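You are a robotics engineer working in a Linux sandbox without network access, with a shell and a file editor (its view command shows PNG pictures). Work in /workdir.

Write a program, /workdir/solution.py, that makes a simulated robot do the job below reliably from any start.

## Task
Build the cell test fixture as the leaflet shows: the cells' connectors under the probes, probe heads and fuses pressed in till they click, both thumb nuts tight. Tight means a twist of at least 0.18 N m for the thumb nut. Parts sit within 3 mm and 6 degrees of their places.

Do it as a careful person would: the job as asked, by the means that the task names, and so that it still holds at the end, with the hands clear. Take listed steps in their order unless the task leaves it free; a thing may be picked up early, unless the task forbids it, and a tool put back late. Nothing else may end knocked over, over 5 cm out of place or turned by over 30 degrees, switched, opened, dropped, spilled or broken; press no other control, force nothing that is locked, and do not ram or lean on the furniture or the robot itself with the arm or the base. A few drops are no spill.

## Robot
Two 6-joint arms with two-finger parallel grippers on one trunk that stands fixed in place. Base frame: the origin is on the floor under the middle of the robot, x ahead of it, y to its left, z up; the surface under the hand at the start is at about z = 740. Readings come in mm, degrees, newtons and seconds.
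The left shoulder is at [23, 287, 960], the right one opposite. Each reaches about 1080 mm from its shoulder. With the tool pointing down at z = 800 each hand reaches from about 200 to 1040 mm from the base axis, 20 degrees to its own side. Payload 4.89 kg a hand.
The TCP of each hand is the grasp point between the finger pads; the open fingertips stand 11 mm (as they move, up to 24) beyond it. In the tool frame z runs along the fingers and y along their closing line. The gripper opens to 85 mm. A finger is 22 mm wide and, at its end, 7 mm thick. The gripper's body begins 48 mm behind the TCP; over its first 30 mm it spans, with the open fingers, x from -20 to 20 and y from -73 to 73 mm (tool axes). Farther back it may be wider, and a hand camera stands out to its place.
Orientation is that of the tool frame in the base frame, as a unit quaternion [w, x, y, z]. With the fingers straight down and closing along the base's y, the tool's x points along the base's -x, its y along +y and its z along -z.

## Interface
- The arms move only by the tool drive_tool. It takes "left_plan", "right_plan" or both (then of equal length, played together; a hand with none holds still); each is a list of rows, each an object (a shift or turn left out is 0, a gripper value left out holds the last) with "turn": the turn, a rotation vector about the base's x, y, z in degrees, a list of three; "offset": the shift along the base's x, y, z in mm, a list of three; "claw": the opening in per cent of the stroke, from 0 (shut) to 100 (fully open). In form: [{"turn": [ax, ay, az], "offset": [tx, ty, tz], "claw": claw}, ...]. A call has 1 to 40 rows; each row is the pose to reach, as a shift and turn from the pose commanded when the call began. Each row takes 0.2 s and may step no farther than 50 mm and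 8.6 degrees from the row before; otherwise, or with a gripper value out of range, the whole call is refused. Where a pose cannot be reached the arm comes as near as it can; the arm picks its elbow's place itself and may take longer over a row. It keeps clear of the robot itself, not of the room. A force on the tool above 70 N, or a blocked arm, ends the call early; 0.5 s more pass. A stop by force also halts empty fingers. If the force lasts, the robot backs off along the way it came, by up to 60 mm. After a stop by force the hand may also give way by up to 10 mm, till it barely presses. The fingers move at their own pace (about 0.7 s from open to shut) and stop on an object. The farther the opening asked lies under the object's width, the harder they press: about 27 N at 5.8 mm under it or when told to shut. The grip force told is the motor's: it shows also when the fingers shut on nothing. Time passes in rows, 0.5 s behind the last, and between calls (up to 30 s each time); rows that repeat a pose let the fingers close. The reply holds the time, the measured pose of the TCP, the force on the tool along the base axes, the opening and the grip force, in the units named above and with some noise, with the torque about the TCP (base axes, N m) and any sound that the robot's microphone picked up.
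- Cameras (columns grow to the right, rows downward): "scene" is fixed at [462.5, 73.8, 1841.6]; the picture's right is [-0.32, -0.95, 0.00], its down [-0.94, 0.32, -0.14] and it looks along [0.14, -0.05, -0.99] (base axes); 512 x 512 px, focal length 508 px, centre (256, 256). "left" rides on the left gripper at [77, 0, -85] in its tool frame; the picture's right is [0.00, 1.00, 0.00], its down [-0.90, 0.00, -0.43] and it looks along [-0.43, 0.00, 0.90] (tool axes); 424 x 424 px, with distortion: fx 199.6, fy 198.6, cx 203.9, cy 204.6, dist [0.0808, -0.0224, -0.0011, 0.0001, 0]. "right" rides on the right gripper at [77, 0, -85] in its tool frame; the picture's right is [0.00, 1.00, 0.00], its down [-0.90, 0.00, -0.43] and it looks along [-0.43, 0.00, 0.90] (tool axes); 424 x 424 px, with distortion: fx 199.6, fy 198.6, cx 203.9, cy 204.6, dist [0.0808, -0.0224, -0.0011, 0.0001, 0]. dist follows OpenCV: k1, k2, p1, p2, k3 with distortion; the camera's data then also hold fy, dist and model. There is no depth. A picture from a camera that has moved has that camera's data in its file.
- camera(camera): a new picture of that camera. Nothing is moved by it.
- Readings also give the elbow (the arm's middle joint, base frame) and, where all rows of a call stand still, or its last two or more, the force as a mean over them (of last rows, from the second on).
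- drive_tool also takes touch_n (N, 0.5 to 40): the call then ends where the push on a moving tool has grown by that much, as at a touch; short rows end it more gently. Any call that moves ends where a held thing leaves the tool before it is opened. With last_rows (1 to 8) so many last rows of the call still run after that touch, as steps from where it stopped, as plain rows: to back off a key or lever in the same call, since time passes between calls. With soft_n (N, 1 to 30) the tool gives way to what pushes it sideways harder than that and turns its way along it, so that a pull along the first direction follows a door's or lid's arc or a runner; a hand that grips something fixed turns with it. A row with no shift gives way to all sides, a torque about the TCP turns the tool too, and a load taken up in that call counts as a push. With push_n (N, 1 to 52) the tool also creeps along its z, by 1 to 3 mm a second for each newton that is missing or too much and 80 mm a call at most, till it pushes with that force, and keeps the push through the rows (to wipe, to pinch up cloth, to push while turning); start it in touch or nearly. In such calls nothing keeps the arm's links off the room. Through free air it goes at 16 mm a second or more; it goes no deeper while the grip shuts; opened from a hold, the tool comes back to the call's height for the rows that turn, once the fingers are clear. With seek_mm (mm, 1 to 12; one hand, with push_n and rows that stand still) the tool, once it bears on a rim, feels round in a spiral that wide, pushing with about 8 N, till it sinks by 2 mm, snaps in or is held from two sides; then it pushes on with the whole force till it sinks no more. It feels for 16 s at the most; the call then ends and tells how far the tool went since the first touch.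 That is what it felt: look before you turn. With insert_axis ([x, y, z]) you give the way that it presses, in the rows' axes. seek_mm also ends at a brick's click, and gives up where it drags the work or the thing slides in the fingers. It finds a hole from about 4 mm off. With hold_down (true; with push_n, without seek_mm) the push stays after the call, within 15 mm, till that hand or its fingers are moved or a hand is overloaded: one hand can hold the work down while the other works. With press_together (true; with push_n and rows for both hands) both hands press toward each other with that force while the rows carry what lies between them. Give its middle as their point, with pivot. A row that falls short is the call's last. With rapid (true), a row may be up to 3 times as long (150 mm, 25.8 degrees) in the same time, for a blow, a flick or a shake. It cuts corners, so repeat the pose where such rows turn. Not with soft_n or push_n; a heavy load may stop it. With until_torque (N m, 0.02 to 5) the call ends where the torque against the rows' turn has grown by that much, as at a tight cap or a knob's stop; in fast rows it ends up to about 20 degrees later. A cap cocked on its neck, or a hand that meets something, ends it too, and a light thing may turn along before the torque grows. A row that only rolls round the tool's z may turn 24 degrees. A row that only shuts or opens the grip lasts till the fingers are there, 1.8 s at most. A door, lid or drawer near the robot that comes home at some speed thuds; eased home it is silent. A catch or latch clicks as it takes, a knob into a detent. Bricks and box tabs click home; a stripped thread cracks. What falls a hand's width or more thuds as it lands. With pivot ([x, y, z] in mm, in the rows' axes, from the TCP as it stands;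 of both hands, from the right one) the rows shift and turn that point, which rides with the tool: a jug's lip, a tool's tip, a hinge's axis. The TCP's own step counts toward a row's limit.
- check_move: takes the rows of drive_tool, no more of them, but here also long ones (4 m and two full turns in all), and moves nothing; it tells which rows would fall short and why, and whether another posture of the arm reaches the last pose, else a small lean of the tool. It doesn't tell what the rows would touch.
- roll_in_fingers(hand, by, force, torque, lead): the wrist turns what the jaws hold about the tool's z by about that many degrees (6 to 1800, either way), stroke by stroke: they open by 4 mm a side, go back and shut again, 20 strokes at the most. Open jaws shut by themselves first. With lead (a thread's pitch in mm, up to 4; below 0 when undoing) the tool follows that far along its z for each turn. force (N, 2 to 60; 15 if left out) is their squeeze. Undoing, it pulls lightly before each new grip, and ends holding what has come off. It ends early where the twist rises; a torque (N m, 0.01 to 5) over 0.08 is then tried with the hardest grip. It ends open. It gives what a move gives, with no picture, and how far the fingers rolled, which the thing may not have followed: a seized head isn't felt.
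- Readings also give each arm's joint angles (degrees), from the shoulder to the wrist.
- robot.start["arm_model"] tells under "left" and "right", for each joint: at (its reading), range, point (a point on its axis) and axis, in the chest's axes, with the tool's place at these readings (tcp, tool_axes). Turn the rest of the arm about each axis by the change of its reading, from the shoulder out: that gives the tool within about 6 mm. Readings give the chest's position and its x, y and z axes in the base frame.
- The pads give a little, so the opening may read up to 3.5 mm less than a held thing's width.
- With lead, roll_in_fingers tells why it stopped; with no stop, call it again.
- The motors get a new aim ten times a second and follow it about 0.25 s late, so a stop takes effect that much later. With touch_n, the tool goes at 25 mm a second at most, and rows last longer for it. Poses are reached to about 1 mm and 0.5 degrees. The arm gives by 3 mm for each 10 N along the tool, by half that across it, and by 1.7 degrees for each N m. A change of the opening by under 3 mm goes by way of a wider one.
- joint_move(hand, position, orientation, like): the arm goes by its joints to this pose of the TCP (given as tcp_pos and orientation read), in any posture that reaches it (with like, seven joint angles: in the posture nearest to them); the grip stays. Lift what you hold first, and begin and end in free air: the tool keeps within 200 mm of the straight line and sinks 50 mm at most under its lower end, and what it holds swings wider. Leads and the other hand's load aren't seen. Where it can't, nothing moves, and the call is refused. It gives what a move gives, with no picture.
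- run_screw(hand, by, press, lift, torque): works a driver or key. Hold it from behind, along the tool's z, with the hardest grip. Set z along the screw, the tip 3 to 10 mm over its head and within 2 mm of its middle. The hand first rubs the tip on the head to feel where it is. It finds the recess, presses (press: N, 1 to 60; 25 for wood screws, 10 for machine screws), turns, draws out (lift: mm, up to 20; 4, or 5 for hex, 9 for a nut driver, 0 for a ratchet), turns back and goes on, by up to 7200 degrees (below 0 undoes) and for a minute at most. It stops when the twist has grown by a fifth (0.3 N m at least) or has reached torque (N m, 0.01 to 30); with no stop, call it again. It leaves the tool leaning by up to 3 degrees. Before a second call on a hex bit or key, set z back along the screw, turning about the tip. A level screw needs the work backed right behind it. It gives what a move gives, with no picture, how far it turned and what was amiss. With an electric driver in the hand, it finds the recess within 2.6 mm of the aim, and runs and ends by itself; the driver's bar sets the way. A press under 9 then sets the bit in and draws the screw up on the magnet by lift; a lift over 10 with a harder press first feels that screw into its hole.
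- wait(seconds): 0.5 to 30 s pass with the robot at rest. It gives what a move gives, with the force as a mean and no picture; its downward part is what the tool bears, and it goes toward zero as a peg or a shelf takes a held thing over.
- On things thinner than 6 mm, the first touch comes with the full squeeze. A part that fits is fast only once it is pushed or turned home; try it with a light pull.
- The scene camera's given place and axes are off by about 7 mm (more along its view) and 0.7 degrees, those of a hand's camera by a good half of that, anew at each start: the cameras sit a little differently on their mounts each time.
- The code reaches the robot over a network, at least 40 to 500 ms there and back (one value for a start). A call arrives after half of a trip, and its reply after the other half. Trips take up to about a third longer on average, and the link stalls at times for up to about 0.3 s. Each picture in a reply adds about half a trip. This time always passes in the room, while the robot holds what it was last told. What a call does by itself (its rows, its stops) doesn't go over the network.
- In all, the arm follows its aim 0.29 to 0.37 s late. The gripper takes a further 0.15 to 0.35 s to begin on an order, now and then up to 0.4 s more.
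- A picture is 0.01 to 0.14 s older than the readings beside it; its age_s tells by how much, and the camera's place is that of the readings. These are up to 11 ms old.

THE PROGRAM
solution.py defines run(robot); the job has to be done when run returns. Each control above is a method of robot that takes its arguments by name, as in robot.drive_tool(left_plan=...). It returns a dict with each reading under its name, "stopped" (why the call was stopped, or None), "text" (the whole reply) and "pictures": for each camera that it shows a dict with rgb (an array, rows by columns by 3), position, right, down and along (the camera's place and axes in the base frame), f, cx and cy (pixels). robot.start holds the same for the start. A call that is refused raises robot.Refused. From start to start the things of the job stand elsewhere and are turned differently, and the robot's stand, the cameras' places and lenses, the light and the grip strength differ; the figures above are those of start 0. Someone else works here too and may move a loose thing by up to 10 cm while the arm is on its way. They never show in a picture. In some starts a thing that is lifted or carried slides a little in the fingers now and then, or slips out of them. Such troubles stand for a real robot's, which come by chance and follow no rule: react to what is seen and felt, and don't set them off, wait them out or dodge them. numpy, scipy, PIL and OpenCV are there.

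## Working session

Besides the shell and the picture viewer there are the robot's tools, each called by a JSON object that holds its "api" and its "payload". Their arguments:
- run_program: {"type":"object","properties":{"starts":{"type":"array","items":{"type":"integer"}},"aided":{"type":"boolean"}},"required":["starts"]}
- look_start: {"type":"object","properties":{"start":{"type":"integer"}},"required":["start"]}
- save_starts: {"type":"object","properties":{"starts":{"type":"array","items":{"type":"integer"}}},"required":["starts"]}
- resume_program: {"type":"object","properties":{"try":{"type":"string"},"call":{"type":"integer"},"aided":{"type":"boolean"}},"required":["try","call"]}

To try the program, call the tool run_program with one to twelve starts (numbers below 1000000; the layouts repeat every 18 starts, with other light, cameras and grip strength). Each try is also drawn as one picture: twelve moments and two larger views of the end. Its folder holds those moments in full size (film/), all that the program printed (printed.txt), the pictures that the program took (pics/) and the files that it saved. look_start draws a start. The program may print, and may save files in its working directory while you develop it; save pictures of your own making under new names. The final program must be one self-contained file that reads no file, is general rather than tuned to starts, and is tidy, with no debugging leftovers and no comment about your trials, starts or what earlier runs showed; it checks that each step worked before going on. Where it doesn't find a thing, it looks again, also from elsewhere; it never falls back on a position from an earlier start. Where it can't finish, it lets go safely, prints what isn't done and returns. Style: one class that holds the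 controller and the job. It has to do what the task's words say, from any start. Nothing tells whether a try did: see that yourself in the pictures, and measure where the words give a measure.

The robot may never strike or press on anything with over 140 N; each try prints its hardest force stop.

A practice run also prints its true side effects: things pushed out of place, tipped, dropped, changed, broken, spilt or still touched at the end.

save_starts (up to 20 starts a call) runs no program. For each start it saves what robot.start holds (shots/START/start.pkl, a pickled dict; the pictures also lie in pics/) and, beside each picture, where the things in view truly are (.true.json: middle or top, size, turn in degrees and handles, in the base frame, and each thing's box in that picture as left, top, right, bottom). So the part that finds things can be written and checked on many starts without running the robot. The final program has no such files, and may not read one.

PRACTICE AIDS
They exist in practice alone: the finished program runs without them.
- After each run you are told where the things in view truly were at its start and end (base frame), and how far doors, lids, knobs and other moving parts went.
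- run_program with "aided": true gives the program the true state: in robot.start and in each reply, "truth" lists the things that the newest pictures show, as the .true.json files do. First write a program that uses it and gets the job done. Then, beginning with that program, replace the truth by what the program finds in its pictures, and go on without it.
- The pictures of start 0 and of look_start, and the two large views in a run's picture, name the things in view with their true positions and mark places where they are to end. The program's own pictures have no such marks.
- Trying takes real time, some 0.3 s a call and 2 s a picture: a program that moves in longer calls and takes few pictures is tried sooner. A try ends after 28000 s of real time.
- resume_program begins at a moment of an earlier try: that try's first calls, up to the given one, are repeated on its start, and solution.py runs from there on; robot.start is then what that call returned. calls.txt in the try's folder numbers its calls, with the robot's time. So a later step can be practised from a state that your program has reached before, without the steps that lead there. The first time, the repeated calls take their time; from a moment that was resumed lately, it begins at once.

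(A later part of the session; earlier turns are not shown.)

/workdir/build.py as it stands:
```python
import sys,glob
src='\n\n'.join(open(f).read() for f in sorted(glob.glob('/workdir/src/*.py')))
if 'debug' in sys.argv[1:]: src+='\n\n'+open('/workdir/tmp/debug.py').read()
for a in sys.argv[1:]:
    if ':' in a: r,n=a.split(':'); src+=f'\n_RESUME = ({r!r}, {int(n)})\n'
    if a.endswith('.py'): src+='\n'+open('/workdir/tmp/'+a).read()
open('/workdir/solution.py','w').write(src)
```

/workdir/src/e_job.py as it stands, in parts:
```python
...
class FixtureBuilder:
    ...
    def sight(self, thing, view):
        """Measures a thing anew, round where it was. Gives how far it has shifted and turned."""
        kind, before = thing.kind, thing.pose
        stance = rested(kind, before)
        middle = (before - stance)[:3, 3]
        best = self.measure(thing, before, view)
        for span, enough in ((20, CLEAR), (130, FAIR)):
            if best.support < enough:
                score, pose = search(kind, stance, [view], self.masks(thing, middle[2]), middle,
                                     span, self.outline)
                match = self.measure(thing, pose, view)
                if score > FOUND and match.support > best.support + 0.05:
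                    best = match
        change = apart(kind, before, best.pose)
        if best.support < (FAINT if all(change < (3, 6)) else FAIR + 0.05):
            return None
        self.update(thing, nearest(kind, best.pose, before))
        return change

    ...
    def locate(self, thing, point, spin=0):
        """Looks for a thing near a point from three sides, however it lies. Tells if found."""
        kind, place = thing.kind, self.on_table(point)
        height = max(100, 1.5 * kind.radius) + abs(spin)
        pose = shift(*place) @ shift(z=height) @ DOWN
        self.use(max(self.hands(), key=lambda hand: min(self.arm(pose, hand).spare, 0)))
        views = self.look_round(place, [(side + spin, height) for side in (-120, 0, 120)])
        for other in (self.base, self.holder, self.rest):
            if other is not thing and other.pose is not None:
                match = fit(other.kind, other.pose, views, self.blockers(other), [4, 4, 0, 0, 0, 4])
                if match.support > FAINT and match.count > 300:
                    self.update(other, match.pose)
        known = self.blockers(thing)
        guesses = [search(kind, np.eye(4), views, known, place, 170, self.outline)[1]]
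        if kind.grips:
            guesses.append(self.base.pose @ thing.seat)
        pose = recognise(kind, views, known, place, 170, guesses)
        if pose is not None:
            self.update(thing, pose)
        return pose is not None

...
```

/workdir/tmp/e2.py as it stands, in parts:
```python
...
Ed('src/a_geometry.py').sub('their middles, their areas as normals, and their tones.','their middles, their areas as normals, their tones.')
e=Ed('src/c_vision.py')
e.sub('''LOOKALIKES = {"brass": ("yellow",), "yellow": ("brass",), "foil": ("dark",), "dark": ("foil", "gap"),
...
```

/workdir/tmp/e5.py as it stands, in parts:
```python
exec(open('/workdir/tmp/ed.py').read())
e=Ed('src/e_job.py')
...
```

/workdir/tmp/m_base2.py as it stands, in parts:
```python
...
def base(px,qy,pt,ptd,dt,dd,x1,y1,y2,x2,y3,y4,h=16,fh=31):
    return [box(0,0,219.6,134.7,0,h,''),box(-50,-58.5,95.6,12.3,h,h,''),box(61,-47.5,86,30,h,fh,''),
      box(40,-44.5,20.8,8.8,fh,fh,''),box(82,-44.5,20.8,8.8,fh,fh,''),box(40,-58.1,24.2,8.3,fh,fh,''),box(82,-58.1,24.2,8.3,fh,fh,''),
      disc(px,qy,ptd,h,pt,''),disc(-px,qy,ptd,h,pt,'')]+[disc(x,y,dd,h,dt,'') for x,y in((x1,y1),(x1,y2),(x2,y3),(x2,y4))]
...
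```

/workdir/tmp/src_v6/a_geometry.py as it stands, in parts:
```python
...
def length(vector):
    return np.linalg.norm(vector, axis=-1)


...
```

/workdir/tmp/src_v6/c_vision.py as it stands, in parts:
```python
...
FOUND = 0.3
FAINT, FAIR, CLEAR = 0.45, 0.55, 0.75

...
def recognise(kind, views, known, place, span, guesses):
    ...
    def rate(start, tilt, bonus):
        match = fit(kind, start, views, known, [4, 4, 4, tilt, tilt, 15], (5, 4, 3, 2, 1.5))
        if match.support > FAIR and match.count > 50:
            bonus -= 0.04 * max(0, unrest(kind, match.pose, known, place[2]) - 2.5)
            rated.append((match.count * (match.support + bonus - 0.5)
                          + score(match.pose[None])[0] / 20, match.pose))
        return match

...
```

```bash
cd /workdir && sed -n 470,917p src/e_job.py
```

```text
        for way in (shift(z=3) @ pose, shift(z=25) @ pose, pose @ shift(z=-25)):
            gap = min(gap, self.clearance(way, opening, points, hand, loaded=False) + slack)
            if gap < 2:
                return np.inf
        return 60 / gap

    def blind(self, hand, pose, points):
        """Whether a point hides the spot between the fingertips as the hand comes to a pose."""
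        spot = carry(pose, [0, 0, 15])
        sight, offsets = carry(pose, self.cameras[hand][:3, 3] - [0, 0, 25]) - spot, points - spot
        shares = np.clip(offsets @ sight / (sight @ sight), 0.15, 1)
        return (length(offsets - np.outer(shares, sight)) < 7).any()

    def easiest(self, hand, poses, opening, points, rise, leans, costs=0, slack=0):
        """The cost and the index of the tool pose that is best to work at."""
        strains = np.array([self.strain(hand, pose, rise, leans, slack) for pose in poses]) + costs
        best = np.inf, 0
        for index in np.argsort(strains):
            if strains[index] + 2 >= best[0]:
                break
            crowding = self.crowding(hand, poses[index], opening, points, slack)
            best = min(best, (strains[index] + crowding, index))
        return best

    def target(self, place, hand, grasp, width, points, slack=0):
        """The cost and the index of the easiest pose of a place for a part in this grasp."""
        return self.easiest(hand, [placed(place, pose) @ grasp for pose in place.poses], width + 8,
                            points, place.entry + 10, place.leans, place.costs, slack)

    def best_move(self, part, pose, place):
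        """The cost of the easiest way to bring a part from a pose to a place, and that way."""
        kind, points, options = part.kind, self.obstacles(part), []
        sources, near = alike(kind, pose), points[length(points - pose[:3, 3]) < 200]
        stances = [levelled(kind, source) for source in sources]
        flips = (0, 180) if kind.symmetry == 360 or place.poses[0][2, 2] < 0.9 else (0,)
        for grip, flip, angle in product(kind.grips, flips, range(-180, 180, 10)):
            axis = (turn(z=grip.direction + flip - 90) @ turn(y=angle))[:3, 2]
            here = min(tilt_of(source[:3, :3] @ axis) for source in sources)
            there = tilt_of(place.poses[0][:3, :3] @ axis)
            if here <= STEEP[1] and place.leans[0] <= there <= place.leans[1]:
                least = grip.cost + here + (0 if place.leans is LEVEL else there)
                options.append((least + np.min(place.costs), grip, flip, angle))
        best = np.inf, None
        for least, grip, flip, angle in sorted(options):
            if least + 4 >= best[0]:
                break
            grasps = [grasp_on(kind, grip, flip, angle, [stance, place.poses[0]])
                      for stance in stances]
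            tools = [source @ grasp for source, grasp in zip(sources, grasps)]
            for hand, (margin, extra) in product(SIDES, ((14, 0), (7, 15))):
                cost, opening = grip.cost + extra + 2 * (hand != self.hand), grip.width + margin
                if least + extra >= best[0]:
                    continue
                blind = [40 * self.blind(hand, tool, near) for tool in tools]
                here, index = self.easiest(hand, tools, opening, points, 50, STEEP, blind)
                if cost + here < best[0] and fits_hand(kind, grip, grasps[index]):
                    cost += here + self.target(place, hand, grasps[index], grip.width, points)[0]
                    if cost < best[0]:
                        best = cost, Move(hand, grip, opening, sources[index], grasps[index])
        return best

    def relays(self, part, stance):
        """The places where a part can rest in this stance, to be taken anew."""
        kind = part.kind
        if kind in PLUGS and stance[2, 2] > 0.9 and self.holder.pose is not None:
            pockets = [shift(x, 0, HOLDER.height - part.entry)
                       for x in (HEAD_POCKETS if kind is HEAD else FUSE_POCKETS)]
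            for pocket in sorted(pockets, key=lambda pose: abs((self.holder.pose @ pose)[1, 3])):
                yield Place(self.holder, alike(kind, pocket), part.entry, STEEP)
            return
        for near in RELAYS:
            spot = shift(*self.free_spot(near, kind.radius + 50, part))
            yield Place(None, [spot @ turn(z=yaw) @ rested(kind, stance)
                               for yaw in range(0, 360, 30)], 0, STEEP)

    def advances(self, part, stance):
        """The places that bring a part in this stance nearer to being fitted, its seat first."""
        kind = part.kind
        yield Place(self.base, alike(kind, part.seat), part.entry, (0, 5 if kind is NUT else 25))
        if abs(stance[2, 2]) < 0.5:
            yield from self.relays(part, np.eye(4))
        elif stance[2, 2] < 0 and not kind.reversible:
            lying = kind.stances[1:-1]
            yield from chain(*zip(*(self.relays(part, other) for other in lying)))
            if not lying:
                middle = shift(*MEETING) @ shift(z=self.level())
                yield Place(None, [middle @ turn(z=MEETING_HEADING + side) @ ON_END @ turn(z=yaw)
                                   for side in (0, 180) for yaw in range(0, 360, 90)], 0, LEVEL)

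    def next_cost(self, part, pose):
        """What it costs to bring a part on from this pose."""
        costs = (self.best_move(part, pose, place)[0]
                 for place in islice(self.advances(part, levelled(part.kind, pose)), 3))
        return next((cost for cost in costs if cost < np.inf), np.inf)

    def places(self, part, stance):
        """Where a part in this stance may go next: its seat, or best a place to get on from."""
        yield next(self.advances(part, stance))
        relays = []
        for place in chain(islice(self.advances(part, stance), 1, None), self.relays(part, stance)):
            relays.append(place)
            poses = [placed(place, pose) for pose in place.poses]
            if not part.kind.symmetry and abs(poses[0][2, 2]) > 0.9:
                poses = poses[:1]
            yield place if place.leans is LEVEL else place._replace(
                costs=np.array([self.next_cost(part, pose) for pose in poses]))
        yield from relays

    def plan(self, part):
        """The move that brings a part to the best place that it can get to, if there is one."""
        moves = (self.best_move(part, part.pose, place)[1]
                 for place in self.places(part, levelled(part.kind, part.pose)))
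        return next((move for move in moves if move), None)

    def choose_place(self):
        """The best place for the part in the hand and its pose there, if there is one.

        A real grasp is never quite the planned one, so the limits are a little wider here.
        """
        held, points = self.held, self.obstacles()
        for place in islice(self.places(held.part, held.stance), held.tries >= 3, None):
            cost, index = self.target(place, self.hand, inverse(held.pose), held.width, points, 2)
            if cost < np.inf:
                return place, place.poses[index]
        return None, None

    # ------------------------------------------------------------ taking a part

    def confirm(self, part, limits):
        """Measures a part anew, and makes sure that it is still about where it was."""
        change = self.sight(part, self.look())
        if change is None:
            self.lose(part, part.pose[:3, 3])
            raise self.mishap(self.tool(), "it is not where it was")
        if any(change > limits):
            raise Setback("it is not quite where it was")

    def take(self, part, move):
        self.use(move.hand)
        part.pose = move.source
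        self.travel(self.above(part.pose @ move.grasp, move.opening))
        self.grip(move.opening)
        self.confirm(part, (10, 15))
        self.go(part.pose @ move.grasp @ shift(z=-standoff(part.kind, move.grip, move.grasp)))
        self.confirm(part, (2.5, 6))
        self.close_on(part, move)

    def close_on(self, part, move):
        """Brings the open fingers round a part and shuts them."""
        kind, start, goal = part.kind, self.tool(), part.pose @ move.grasp
        self.move(goal @ shift(z=-1), touch_n=6)
        self.settle(goal, np.array([[0, 0, 20]]), (1.2, 0.8))
        if (inverse(goal) @ self.tool())[2, 3] > -3:
            self.grip(0)
        if not -4.5 < self.opening() - move.grip.width < 2.5:
            self.lose(part, part.pose[:3, 3])
            self.grip(move.opening)
            self.go(start)
            raise self.mishap(goal, "the fingers did not close on it")
        tool, pose = self.tool(), inverse(move.grasp)
        pose[[0, 2], 3] = (inverse(tool) @ part.pose)[[0, 2], 3]
        match = fit(kind, tool @ pose, [self.look()], self.blockers(part),
                    [1, 0.5, 0.3, 0, 0.3, 0.3], axes=tool)
        self.held = SimpleNamespace(
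            part=part, kind=kind, pose=inverse(tool) @ match.pose if match.support > FAIR else pose,
            grip=move.grip, width=self.opening(), stance=levelled(kind, part.pose), tries=0)

    def check_hold(self, view):
        """Makes sure that the held part has neither sunk nor swung between the fingers."""
        held, tool = self.held, self.tool()
        kind, before = held.kind, tool @ held.pose
        views = [SimpleNamespace(**{**vars(view), "blockers": view.blockers[:1]})]
        lean = np.degrees(np.arctan2(-tool[2, 0], -tool[2, 2]))
        plumb = tool @ shift(z=fingertip(held.width) - 6) @ turn(y=lean)
        swings = (0, 5, -5, 12, -12, 22, -22) if is_large(kind) else (0,)
        still = fit(kind, before, views, [], [0.1, 0.1, 0.1, 0, 0, 0], (2, 1.5))
        best = best_of(fit(kind, plumb @ shift(z=sink) @ turn(y=swing) @ inverse(plumb) @ before,
                           views, [], [0.2, 0.3, 2, 0, 2 * is_large(kind), 0.3], axes=plumb)
                       for swing, sink in product(swings, (0, 4, 8)))
        moved = length(carry(best.pose, kind.body) - carry(before, kind.body)).max()
        if moved > 2 and best.support > max(FAIR, still.support + 0.15):
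            held.pose = inverse(tool) @ best.pose
            raise Setback("it has slid in the fingers")

    def hand_over(self, pose):
        """Passes the held part, at this pose, to the other hand, which takes it by its top."""
        held, part, giver = self.held, self.held.part, self.hand
        held.tries += 1
        self.travel(pose @ inverse(held.pose))
        self.check_hold(self.look())
        tips = carry(turn(z=90 - held.grip.direction) @ inverse(held.pose),
                     [0, 0, fingertip(held.width)])
        grip = held.grip._replace(along=tips[0] + (-28 if tips[0] > -12 else 28), low=-2)
        part.pose, self.held, self.hand = self.tool() @ held.pose, None, OTHER[giver]
        grasp = min((grasp_on(part.kind, grip, flip, 0, [np.eye(4)]) for flip in (0, 180)),
                    key=lambda grasp: self.strain(self.hand, part.pose @ grasp, 0, LEVEL))
        try:
            self.travel(part.pose @ grasp @ shift(z=-110))
            self.grip(grip.width + 14)
            self.go(part.pose @ grasp @ shift(z=-35))
            self.close_on(part, Move(self.hand, grip, grip.width + 14, part.pose, grasp))
            self.held.stance, self.held.tries = np.eye(4), 3
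        finally:
            keeper, held = (self.hand, self.held) if self.held else (giver, held)
            self.hand, self.held = OTHER[keeper], None
            self.grip(held.width + 14)
            self.go(self.tool() @ shift(z=-90))
            self.park()
            self.hand, self.held = keeper, held

    def pusher(self, part, lane, span):
        """The cost, hand and tool pose that are best to push a part along a lane's x axis.

        The fingertips are rounded and ride over a flank unless they meet it low down.
        """
        body, way = carry(part.pose, part.kind.body), span * lane[:3, 0]
        local, points = carry(inverse(lane), body), self.obstacles(part)
        local = local[np.abs(local[:, 1]) < PAD_HALF]
        rear = local[:, 0].min()
        top = max(local[local[:, 0] < rear + 4, 2].max(), self.level() + 2)
        swept = np.concatenate([body, *(points - share * way for share in np.linspace(0, 1, 5))])
        best = np.inf, None, None
        for lean, hand, spin in product((0, 25, 45), SIDES, range(0, 360, 90)):
            outward = turn(z=self.arm(lane @ DOWN, hand).heading)
            pose = turn(*-lean * outward[:3, 1]) @ turn(z=yaw_of(lane) + spin) @ DOWN
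            overhang = max(0, pose[:3, 2] @ lane[:3, 0] / pose[2, 2]) * (top - self.level())
            tip = carry(lane, [rear - overhang - (12 if spin % 180 else 15.5), 0, 0])
            pose = shift(*tip) @ pose @ shift(z=-fingertip(0))
            pose = shift(z=-lowest_of_hand(pose, 0)) @ pose
            strain = sum(self.strain(hand, shift(*end[:2], top) @ pose, 50, STEEP)
                         for end in (0 * way, way))
            for height in np.arange(self.level() + 0.3, top - 1):
                cost, low = strain + 400 / (top - height), shift(z=height) @ pose
                if cost + 2 < best[0]:
                    cost += self.crowding(hand, low, 0, swept, -1.2)
                    best = min(best, (cost, hand, low), key=lambda option: option[0])
        return best

    def best_nudge(self, part):
        """The cost of the best way to push a part clear, and its hand, tool pose and shift."""
        body, points = carry(part.pose, part.kind.body), self.obstacles(part)
        middle, size, yaw = cv2.minAreaRect(np.float32(body[:, :2]))
        frame, footprint = shift(*middle) @ turn(z=yaw), [box(0, 0, *size, 0, 2000)]
        walls = carry(inverse(frame), points[points[:, 2] > body[:, 2].min() + 2])
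        options = []
        for span, azimuth in product((40, 70), range(0, 360, 15)):
            gaps = [distance(footprint, walls - carry(turn(z=azimuth), [far, 0, 0]))
                    for far in np.linspace(0, span - 4, 8)]
            beyond = self.beyond_reach(carry(frame @ turn(z=azimuth), [span, 0, 0]))
            if min(gaps) > min(gaps[0], 3) - 1.5 and beyond < max(self.beyond_reach(middle), 30):
                options.append((span / 5 + 25 - min(gaps[-1], 25) + beyond, azimuth, span))
        relay = next(self.relays(part, levelled(part.kind, part.pose)))
        best = np.inf, None, None, None
        for least, azimuth, span in sorted(options):
            if least >= best[0]:
                break
            lane = frame @ turn(z=azimuth)
            way, (cost, hand, pose) = span * lane[:3, 0], self.pusher(part, lane, span)
            if least + cost < best[0]:
                cost += least + min(self.best_move(part, shift(*way) @ part.pose, relay)[0], 150)
                best = min(best, (cost, hand, pose, way), key=lambda option: option[0])
        return best

    def nudge(self, part):
        """Pushes a part that no hand can take to open ground within reach, with shut fingers."""
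        cost, hand, pose, way = self.best_nudge(part)
        if cost < np.inf:
            self.use(hand)
            self.travel(self.above(pose, STROKE / 2))
            self.confirm(part, (5, 10))
            self.grip(0)
            self.mishaps.append(pose)
            if not self.move(shift(z=1) @ pose, touch_n=4):
                self.settle(pose, np.array([[0, 0, 20]]), (1.5, 0.4))
                self.move(shift(*way) @ pose, touch_n=8)
            self.go(shift(*-4 * way[:2] / length(way), 30) @ self.tool())
            part.pose = shift(*way) @ part.pose
        self.lose(part, part.pose[:3, 3])
        raise Setback("no hand could take it where it lay")

    # ------------------------------------------------------------ putting a part

    def align(self, place, pose):
        """Brings the held part just over a place. Gives the tool pose for it to sit there."""
        held = self.held

        def goal():
            return placed(place, pose) @ inverse(held.pose)

        def check(limit):
            view = self.look()
            self.check_hold(view)
            change = self.sight(place.anchor, view) if place.anchor else [0]
            if change is None:
                self.locate(place.anchor, place.anchor.pose[:3, 3])
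            if change is None or change[0] > limit:
                raise Setback(f"the {place.anchor.kind.name} is not where it was")

        self.travel(self.above(goal()))
        check(10)
        self.go(shift(z=place.entry + 9) @ goal())
        check(2.5)
        self.settle(shift(z=place.entry + 4) @ goal(), carry(held.pose, held.kind.body),
                    (0.55 if place.anchor else 2.0, 2.0))
        return goal()

    def lower(self, goal, entry, play):
        """Lowers the held part till the tool is within play of its goal, feeling for the way in."""
        self.push(5, min(40, int(entry / 1.4) + 9))
        for options in ({}, {"seek_mm": 2}, {}, {"seek_mm": 4}, {}) if entry else ():
            if (self.tool() - goal)[2, 3] > play:
                self.push(9, 8, **options)
        if entry and (self.tool() - goal)[2, 3] > max(play + 2, entry / 3):
            raise self.mishap(goal, "it does not go in")

    def press_home(self):
        for force in (10, 16, 24, 34):
            self.push(force, 8)
            if self.latched:
                break

    def tighten(self, goal):
        self.held.part.pose, self.held = goal @ self.held.pose, None
        for _ in range(6):
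            self.reading = self.robot.roll_in_fingers(
                hand=self.hand, by=1800, torque=NUT_TORQUE, lead=NUT_LEAD)
            self.aims[self.hand], self.sunk = self.tool(), 0.0
            if "torque asked for" in self.reading["text"]:
                return True
        return False

    def release(self, held, goal):
        held.part.pose, self.held = goal @ held.pose, None
        self.grip(held.width + 8)
        self.go(self.tool() @ shift(z=-standoff(held.kind, held.grip, inverse(held.pose)) - 6))

    def set_down(self):
        """Lowers the held part onto bare table just as it is held, and lets it go."""
        held = self.held
        middle = carry(self.tool() @ held.pose, held.kind.middle)
        spot = self.free_spot(middle, held.kind.radius + 50)
        self.travel(self.above(shift(*spot - middle) @ self.tool()))
        for _ in range(3):
            if self.push(4, 30) < 20:
                break
        self.release(held, self.tool())
        self.lose(held.part, spot)

    def height_in_seat(self, part):
        """How far a part that is on its post or in its socket stands over its seat, else None."""
        seat = self.base.pose @ part.seat
        offset = carry(part.pose, part.kind.middle) - carry(seat, part.kind.middle)
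        in_line = length(offset[:2]) < 3 and apart(part.kind, seat, part.pose)[1] < 10
        return offset[2] if in_line and 7 < part.entry > offset[2] else None

    def put(self):
        """Puts the held part on its seat, or in a place from which it can be taken anew."""
        held = self.held
        height = None if held.tries else self.height_in_seat(held.part)
        if height is not None:
            self.fasten(shift(z=-height) @ self.tool())
            return
        place, pose = self.choose_place()
        if place is None or held.tries >= 6:
            self.set_down()
        elif place.leans is LEVEL:
            self.hand_over(pose)
        elif place.anchor is self.base:
            self.fasten(self.align(place, pose))
        else:
            held.tries += held.tries >= 3
            goal = self.align(place, pose)
            self.lower(goal, place.entry, 2)
            self.release(held, goal)

    def fasten(self, goal):
        """Lowers the held part into its seat, makes it fast there and lets it go."""
        held, part, kind = self.held, self.held.part, self.held.kind
        held.tries, self.latched = held.tries + 1, False
        self.lower(goal, part.entry, 8.3 if kind is NUT else 7 if kind in PLUGS else 2)
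        down = abs((self.tool() - goal)[2, 3]) < min(2.2, 0.3 * part.entry)
        tight = kind is NUT and self.tighten(goal)
        if kind in PLUGS:
            self.press_home()
        self.release(held, goal)
        if kind in FASTENED:
            part.fitted = tight if kind is NUT else self.latched
        else:
            part.fitted = down and not self.looks_wrong(part)
        if not part.fitted:
            self.lose(part, part.pose[:3, 3])
            raise Setback("it may not sit right")

    def looks_wrong(self, part):
        match = self.measure(part, part.pose, self.look())
        if match.support < FAINT:
            return is_large(part.kind)
        return match.support > FAIR and any(apart(part.kind, part.pose, match.pose) > (2.5, 5))

    # ------------------------------------------------------------ the whole job

    def advance(self, part):
        """Brings a part one move nearer to being fitted. Tells if it is fitted."""
        if not self.held:
            if part.pose is None:
                self.seek(part)
            error = apart(part.kind, self.base.pose @ part.seat, part.pose)
            if part.kind not in FASTENED and all(error < (2.5, 5)):
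                part.fitted = True
                return True
            move = self.plan(part)
            if move is None:
                self.nudge(part)
            self.take(part, move)
        self.put()
        return part.fitted

    def withdraw(self):
        """Puts down what the hand holds, and takes the hand out of the way."""
        if self.held:
            self.held.tries = 3
            self.put()
        self.park()
        return not self.held

    def persist(self, name, times, step, *arguments):
        """Repeats a step till it tells that it is done, and tells whether it did."""
        self.mishaps, self.searched = [], []
        for _ in range(times):
            try:
                if step(*arguments):
                    return True
            except (Setback, self.robot.Refused, ValueError) as setback:
                print(f"{name}: {setback}")
        return False

    def build(self):
        if self.persist("survey", 3, self.survey):
            for part in self.parts:
                if not self.persist(part.kind.name, 30, self.advance, part):
                    break
        self.persist("withdrawing", 4, self.withdraw)
        missing = [part.kind.name for part in self.parts if not part.fitted]
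        print(f"Not fitted: {', '.join(missing)}." if missing else "The fixture is built.")


def run(robot):
    FixtureBuilder(robot).build()
```

```bash
cd /workdir && mkdir -p tmp/src_v7 && cp src/*.py tmp/src_v7/ && python3 - <<'E'
exec(open('tmp/ed.py').read())
import re
p='src/c_vision.py'; s=open(p).read()
s=s.replace("FAINT, FAIR, CLEAR = 0.45, 0.55, 0.75","FAINT, FAIR, GOOD, CLEAR = 0.45, 0.55, 0.6, 0.75")
s=s.replace("if match.support > FAIR and match.count > 50:","if match.support > GOOD and match.count > 50:")
open(p,'w').write(s)
p='src/e_job.py'; s=open(p).read()
s=s.replace("(FAINT if all(change < (3, 6)) else FAIR + 0.05)","(FAINT if all(change < (3, 6)) else GOOD)")
old="""        if kind.grips:
            guesses.append(self.base.pose @ thing.seat)
"""
new="""        if kind.grips and length((self.base.pose @ thing.seat)[:2, 3] - place[:2]) < 100:
            guesses.append(self.base.pose @ thing.seat)
"""
assert old in s
s=s.replace(old,new)
open(p,'w').write(s)
E
awk 'length>100' src/*.py; cat tmp/sum2.sh; cat tmp/judge.py; cat tmp/debug.py | head -120; ls runs | tail -30
```

```text
#!/bin/bash
cd /workdir; python3 tmp/judge.py "$1" | cut -c1-16 | tr '\n' ';'; echo
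for d in runs/$1; do echo "-- $d $(grep END $d/log.txt) seeks $(grep -c seek_mm $d/log.txt) $(tail -2 $d/log.txt | head -1 | cut -c1-60)"; grep -nE '^!!|HANDOVER|DRAG|SETDOWN|Error|pop|crack' $d/log.txt | grep -v 'is built' | cut -c1-70 | head -${2:-8}; done
exec(open('/workdir/tmp/off.py').read())
HZ={'long nest':765,'short nest':765,'long cell':769,'short cell':769,'sleeve':771,'bar':793,'probe head':791,'bush':799,'thumb nut':814,'red fuse':776,'yellow fuse':776}
def judge(T):
    b=[t for t in T if t['name']=='fixture base'][0]; B=shift(*b['centre'][:2],740)@turn(z=b['yaw']); out=[]; bad=False
    for k,seat,_ in STEPS:
        c=[t for t in T if t['name']==NAMES.get(k.name,k.name)]
        if not c: out.append(f'{k.name}:?'); continue
        S=B@seat; t=min(c,key=lambda t:length(t['centre'][:2]-S[:2,3])); e=carry(inverse(B),t['centre'])[:2]-seat[:2,3]
        if length(e)>60 and t['centre'][2]==HZ[k.name]: continue
        yaw=wrapped((t['yaw']-yaw_of(S))*360/k.symmetry)*k.symmetry/360 if k.symmetry else 0
        dz=t['centre'][2]-HZ[k.name]; w=length(e)>2.6 or abs(dz)>0.5+(k in CELLS) or abs(yaw)>4 or t['tilt']>2; bad|=w
        if w or k.radius>25: out.append(f"{'**' if w else ''}{k.name[:7]} {r(e)} z{dz:.0f} y{yaw:.0f} t{t['tilt']}")
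    return ('BAD ' if bad else 'ok  ')+' | '.join(out)
if __name__=='__main__':
    for f in sorted(glob.glob(f'/workdir/runs/{sys.argv[1]}/fits.pkl')):
        F=pickle.load(open(f,'rb')); T={}
        end=f.replace('fits','end')
        T=pickle.load(open(end,'rb')) if os.path.exists(end) else F[-1]['truth']
        print(f.split('/')[-2],judge(T))
import pickle as _pk, traceback as _tb, time as _tm
_print = print
_LOG = open('log.txt', 'w'); _FITS = []
NAMES={'base':'fixture base','long nest':'long cell nest','short nest':'short cell nest','long cell':'long reference cell','short cell':'short reference cell','sleeve':'spacer sleeve','bar':'probe bar','bush':'clamp bush','red fuse':'red fuse plug','yellow fuse':'yellow fuse plug'}
def _log(*a): _print(*a, file=_LOG, flush=True)
def _r(v, n=1): return ','.join(f'{x:.{n}f}' for x in np.ravel(v))
def _p(p): return 'None' if p is None else f'({_r(p[:3,3])} y{yaw_of(p):.1f} t{tilt_of(p[:3,2]):.1f})'
class _Proxy:
    def __init__(s, r): s.r = r; s.start = r.start; s.Refused = r.Refused; s.n = 0; s.truth = []; s.b = None; s.keys = set(r.start)
    def __getattr__(s, name):
        f = getattr(s.r, name)
        def call(**k):
            o = f(**k); s.n += 1; h = s.b.hand
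            if name == 'camera':
                s.truth = o.get('truth', []); return o
            opts = {a: b for a, b in k.items() if 'plan' not in a and a not in('insert_axis','hand')}
            rows = k.get(h + '_plan', [{}])
            extra = [l for l in o['text'].split('\n') if not l.startswith(('clock', 'left_', 'right_', 'chest', 'left joints', 'right joints'))]
            _log(f"  #{s.n} {h[0]} {name[:4]} n{len(rows)}", 'claw%.0f' % rows[-1]['claw'] if 'claw' in rows[-1] else _r(rows[-1].get('offset', [])), opts or '', '->', _r(o[h + '_tcp_pos']), 'F', _r(o[h + '_force']), 'T', _r(o[h + '_wrist_torque'], 2), 'w', o[h + '_width'], o[h + '_grasp_force'], ' | '.join(extra))
            return o
        return call
def _true(kind, pose):
    c = [t for t in _R.truth if t['name'] == NAMES.get(kind.name, kind.name)]
    if not c or pose is None: return ''
    mid = carry(pose, [0, 0, kind.height / 2]); t = min(c, key=lambda t: length(np.array(t['centre']) - mid))
    return f"err {_r(mid - t['centre'])} yaw {wrapped((yaw_of(pose) - t['yaw']) * 360 / kind.symmetry) * kind.symmetry / 360 if kind.symmetry else 0:.1f} tilt {t['tilt']}"
def _plain(blockers): return [([tuple(b) for b in B], P) for B, P in blockers]
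_fit0, _search0, _view0, _rec0 = fit, search, make_view, recognise
_QUIET = [0]
def make_view(*a):
    v = _view0(*a); v.n = _R.n; v.hand = _R.b.hand; v.truth = _R.truth; return v
def recognise(*a):
    _QUIET[0] = 1; t = _tm.process_time(); o = _rec0(*a); _QUIET[0] = 0
    _log(f'    recognise {_tm.process_time() - t:.0f}s', '' if o is None else f'sup {_fit0(a[0], o, a[1], a[2], [0] * 6, (1.5,)).support:.2f}'); return o
_LAST = []
def _note(tag, kind, pose, views, blockers, spread, m):
    tool = _R.b.tool(); d = (m.pose - pose)[:3, 3]
    _log(f"    {tag} {kind.name} v{views[0].n} {_p(m.pose)} sup {m.support:.2f} d {_r(d @ tool[:3, :3])} rot {_r(turn_between(pose, m.pose) @ tool[:3, :3])}", _true(kind, m.pose))
    _FITS.append(dict(tag=tag, kind=kind.name, start=pose, out=m.pose, sup=m.support, held=tag != 'fit', tool=tool, spread=spread, truth=_R.truth, blockers=_plain(blockers), views=[dict(n=v.n, hand=v.hand, given=v.given, mount=v.mount.copy(), blockers=_plain(v.blockers)) for v in views]))
def fit(kind, pose, views, blockers, spread, *a, **k):
    m = _fit0(kind, pose, views, blockers, spread, *a, **k)
    if spread[0] in (1, 0.1): _note('GRIP' if spread[0] == 1 else 'HOLD', kind, pose, views, blockers, spread, m)
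    return m
_me0 = FixtureBuilder.measure
def _me(s, thing, pose, view):
    m = _me0(s, thing, pose, view); _note('fit', thing.kind, pose, [view], s.blockers(thing), None, m); return m
FixtureBuilder.measure = _me
def search(kind, stance, views, blockers, middle, span, *a, **k):
    sc, pose = _search0(kind, stance, views, blockers, middle, span, *a, **k)
    _log(f"    search {kind.name} span {span} {sc:.2f} {_p(pose)}"); return sc, pose
def _wrap(name, before=None, after=None):
    f = getattr(FixtureBuilder, name)
    def g(s, *a, **k):
        if before:
            t = before(s, *a)
            if t: _log(t)
        s._t = _tm.process_time(); s._h = s.held and s.held.pose; o = f(s, *a, **k)
        if after:
            t = after(s, o, *a)
            if t: _log(t)
        return o
    setattr(FixtureBuilder, name, g)
_RESUME = None
_STATES, _VIEWS, _CASES = {}, {}, []
def _pack(v): return dict(vars(v), tones=None, mount=v.mount.copy(), blockers=_plain(v.blockers))
def _things(s): return [{k: v for k, v in vars(t).items() if k != 'kind'} for t in s.things]
def _save(s, p):
    s._cur = [t is p for t in s.things].index(True)
    if s.held: return None
    for v in s.views:
        if v.n not in _VIEWS: _VIEWS[v.n] = _pack(v)
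    _STATES[_R.n] = dict(n=_R.n, aims=dict(s.aims), cameras=s.cameras, mounts=s.mounts, levels=s.levels, hand=s.hand, outline=s.outline, shoulders=s.shoulders, things=_things(s), views=[v.n for v in s.views])
    return f'== {p.kind.name} at #{_R.n} t={s.reading["clock"]} cpu {_tm.process_time():.0f}'
def _load(s):
    states, views = _pk.load(open(f'/workdir/runs/{_RESUME[0]}/states.pkl', 'rb')); st = states[_RESUME[1]]; _R.n = st['n']
    for k in ('aims', 'cameras', 'mounts', 'levels', 'hand', 'outline', 'shoulders'): setattr(s, k, st[k])
    for t, d in zip(s.things, st['things']): vars(t).update(d)
    s.views = [SimpleNamespace(**dict(views[n], tones=tones_of(views[n]['rgb']), blockers=[([Block(*b) for b in B], P) for B, P in views[n]['blockers']])) for n in st['views']]
    FixtureBuilder.survey = lambda s: True
    adv = FixtureBuilder.advance; FixtureBuilder.advance = lambda s, p: p.fitted or adv(s, p)
_wrap('advance', _save)
_wrap('plan', None, lambda s, m, p: f'  PLAN {m.hand} {tuple(round(g, 1) for g in m.grip[:5])} open {m.opening - m.grip.width:.0f} lean {tilt_of(-m.grasp[:3,2]):.0f}/{tilt_of(-(m.source @ m.grasp)[:3,2]):.0f} from {_p(m.source)} {_tm.process_time() - s._t:.0f}s' if m else '  PLAN none')
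_wrap('choose_place', None, lambda s, o: f'  PLACE {o[0].anchor.kind.name if o[0].anchor else "table"} {_p(o[1])} {_tm.process_time() - s._t:.0f}s' if o[0] else '  PLACE none')
_wrap('locate', None, lambda s, o, t, *a: f'  LOCATE {o} {_p(t.pose)} {_true(t.kind, t.pose)}')
_wrap('calibrate', None, lambda s, o: f'  CAL {s.hand} level {s.level():.2f} mount {_r(s.mounts[s.hand], 2)}')
_wrap('release', lambda s, h, g: f'  LEFT {(s.tool() - g)[2, 3]:.1f}')
_ch0 = FixtureBuilder.check_hold
def _ch(s, view):
    h = s.held.pose
    try: _ch0(s, view)
    except Setback: _log(f'  SLID {_r((s.held.pose - h)[:3, 3])} {_r(turn_between(h, s.held.pose))}', _true(s.held.kind, s.tool() @ s.held.pose)); raise
FixtureBuilder.check_hold = _ch
_wrap('hand_over', lambda s, p: '  HANDOVER'); _wrap('set_down', lambda s: '  SETDOWN'); _wrap('best_nudge', None, lambda s, o, p: f'  DRAG {o[0]:.0f} {o[1]} {_p(o[2])} {o[3]} {_tm.process_time() - s._t:.0f}s')
_lr0 = FixtureBuilder.look_round
def _lr(s, place, stations):
    views = _lr0(s, place, stations)
    _CASES.append(dict(n=_R.n, place=place, part=getattr(s, '_cur', None), level=s.level(), outline=s.outline, truth=[v.truth for v in views], things=_things(s), views=[_pack(v) for v in views]))
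    return views
FixtureBuilder.look_round = _lr
_run0 = run
def run(robot):
    global _R
    _R = _Proxy(robot); init = FixtureBuilder.__init__
    def keep(s, r):
        _R.b = s
        if _RESUME: r.start = dict(r.start, pictures=_pk.load(open('/workdir/shots/0/start.pkl', 'rb'))['pictures'], arm_model={h: {'point': [[0, 0, 0]]} for h in SIDES})
        init(s, r)
        if _RESUME: _load(s)
    FixtureBuilder.__init__ = keep
    t = _tm.process_time()
    def say(text):
        _log('!!', text)
        if text[0].isupper(): _print(text)
    globals()['print'] = say
    try: _run0(_R)
    except Exception: _log(_tb.format_exc()); _print(_tb.format_exc()[-150:])
    if 'truth' in robot.start or _RESUME: _pk.dump(robot.camera(camera='scene').get('truth', []), open('end.pkl', 'wb'))
    _log(f'END calls {_R.n} cpu {_tm.process_time() - t:.0f}')
    _pk.dump(_FITS, open('fits.pkl', 'wb')); _pk.dump((_STATES, _VIEWS), open('states.pkl', 'wb')); _pk.dump(_CASES, open('cases.pkl', 'wb'))
022_start31
022_start33
022_start34
022_start35
022_start46
023_start36
023_start38
023_start41
023_start44
023_start45
023_start47
023_start50
023_start55
023_start57
023_start58
023_start60
023_start61
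024_start55
025_start72
025_start73
025_start74
025_start75
025_start76
025_start77
025_start78
025_start79
025_start80
025_start81
025_start82
025_start83
```

```bash
cd /workdir && python3 build.py && python3 -m pyflakes solution.py 2>&1 | head; python3 -c "import solution; print('ok')"; grep -c "" solution.py; grep -n "open(\|truth\|pickle" solution.py; cp solution.py tmp/solution_clean_v7.py
```

```text
python3.13: No module named pyflakes
ok
1817
```

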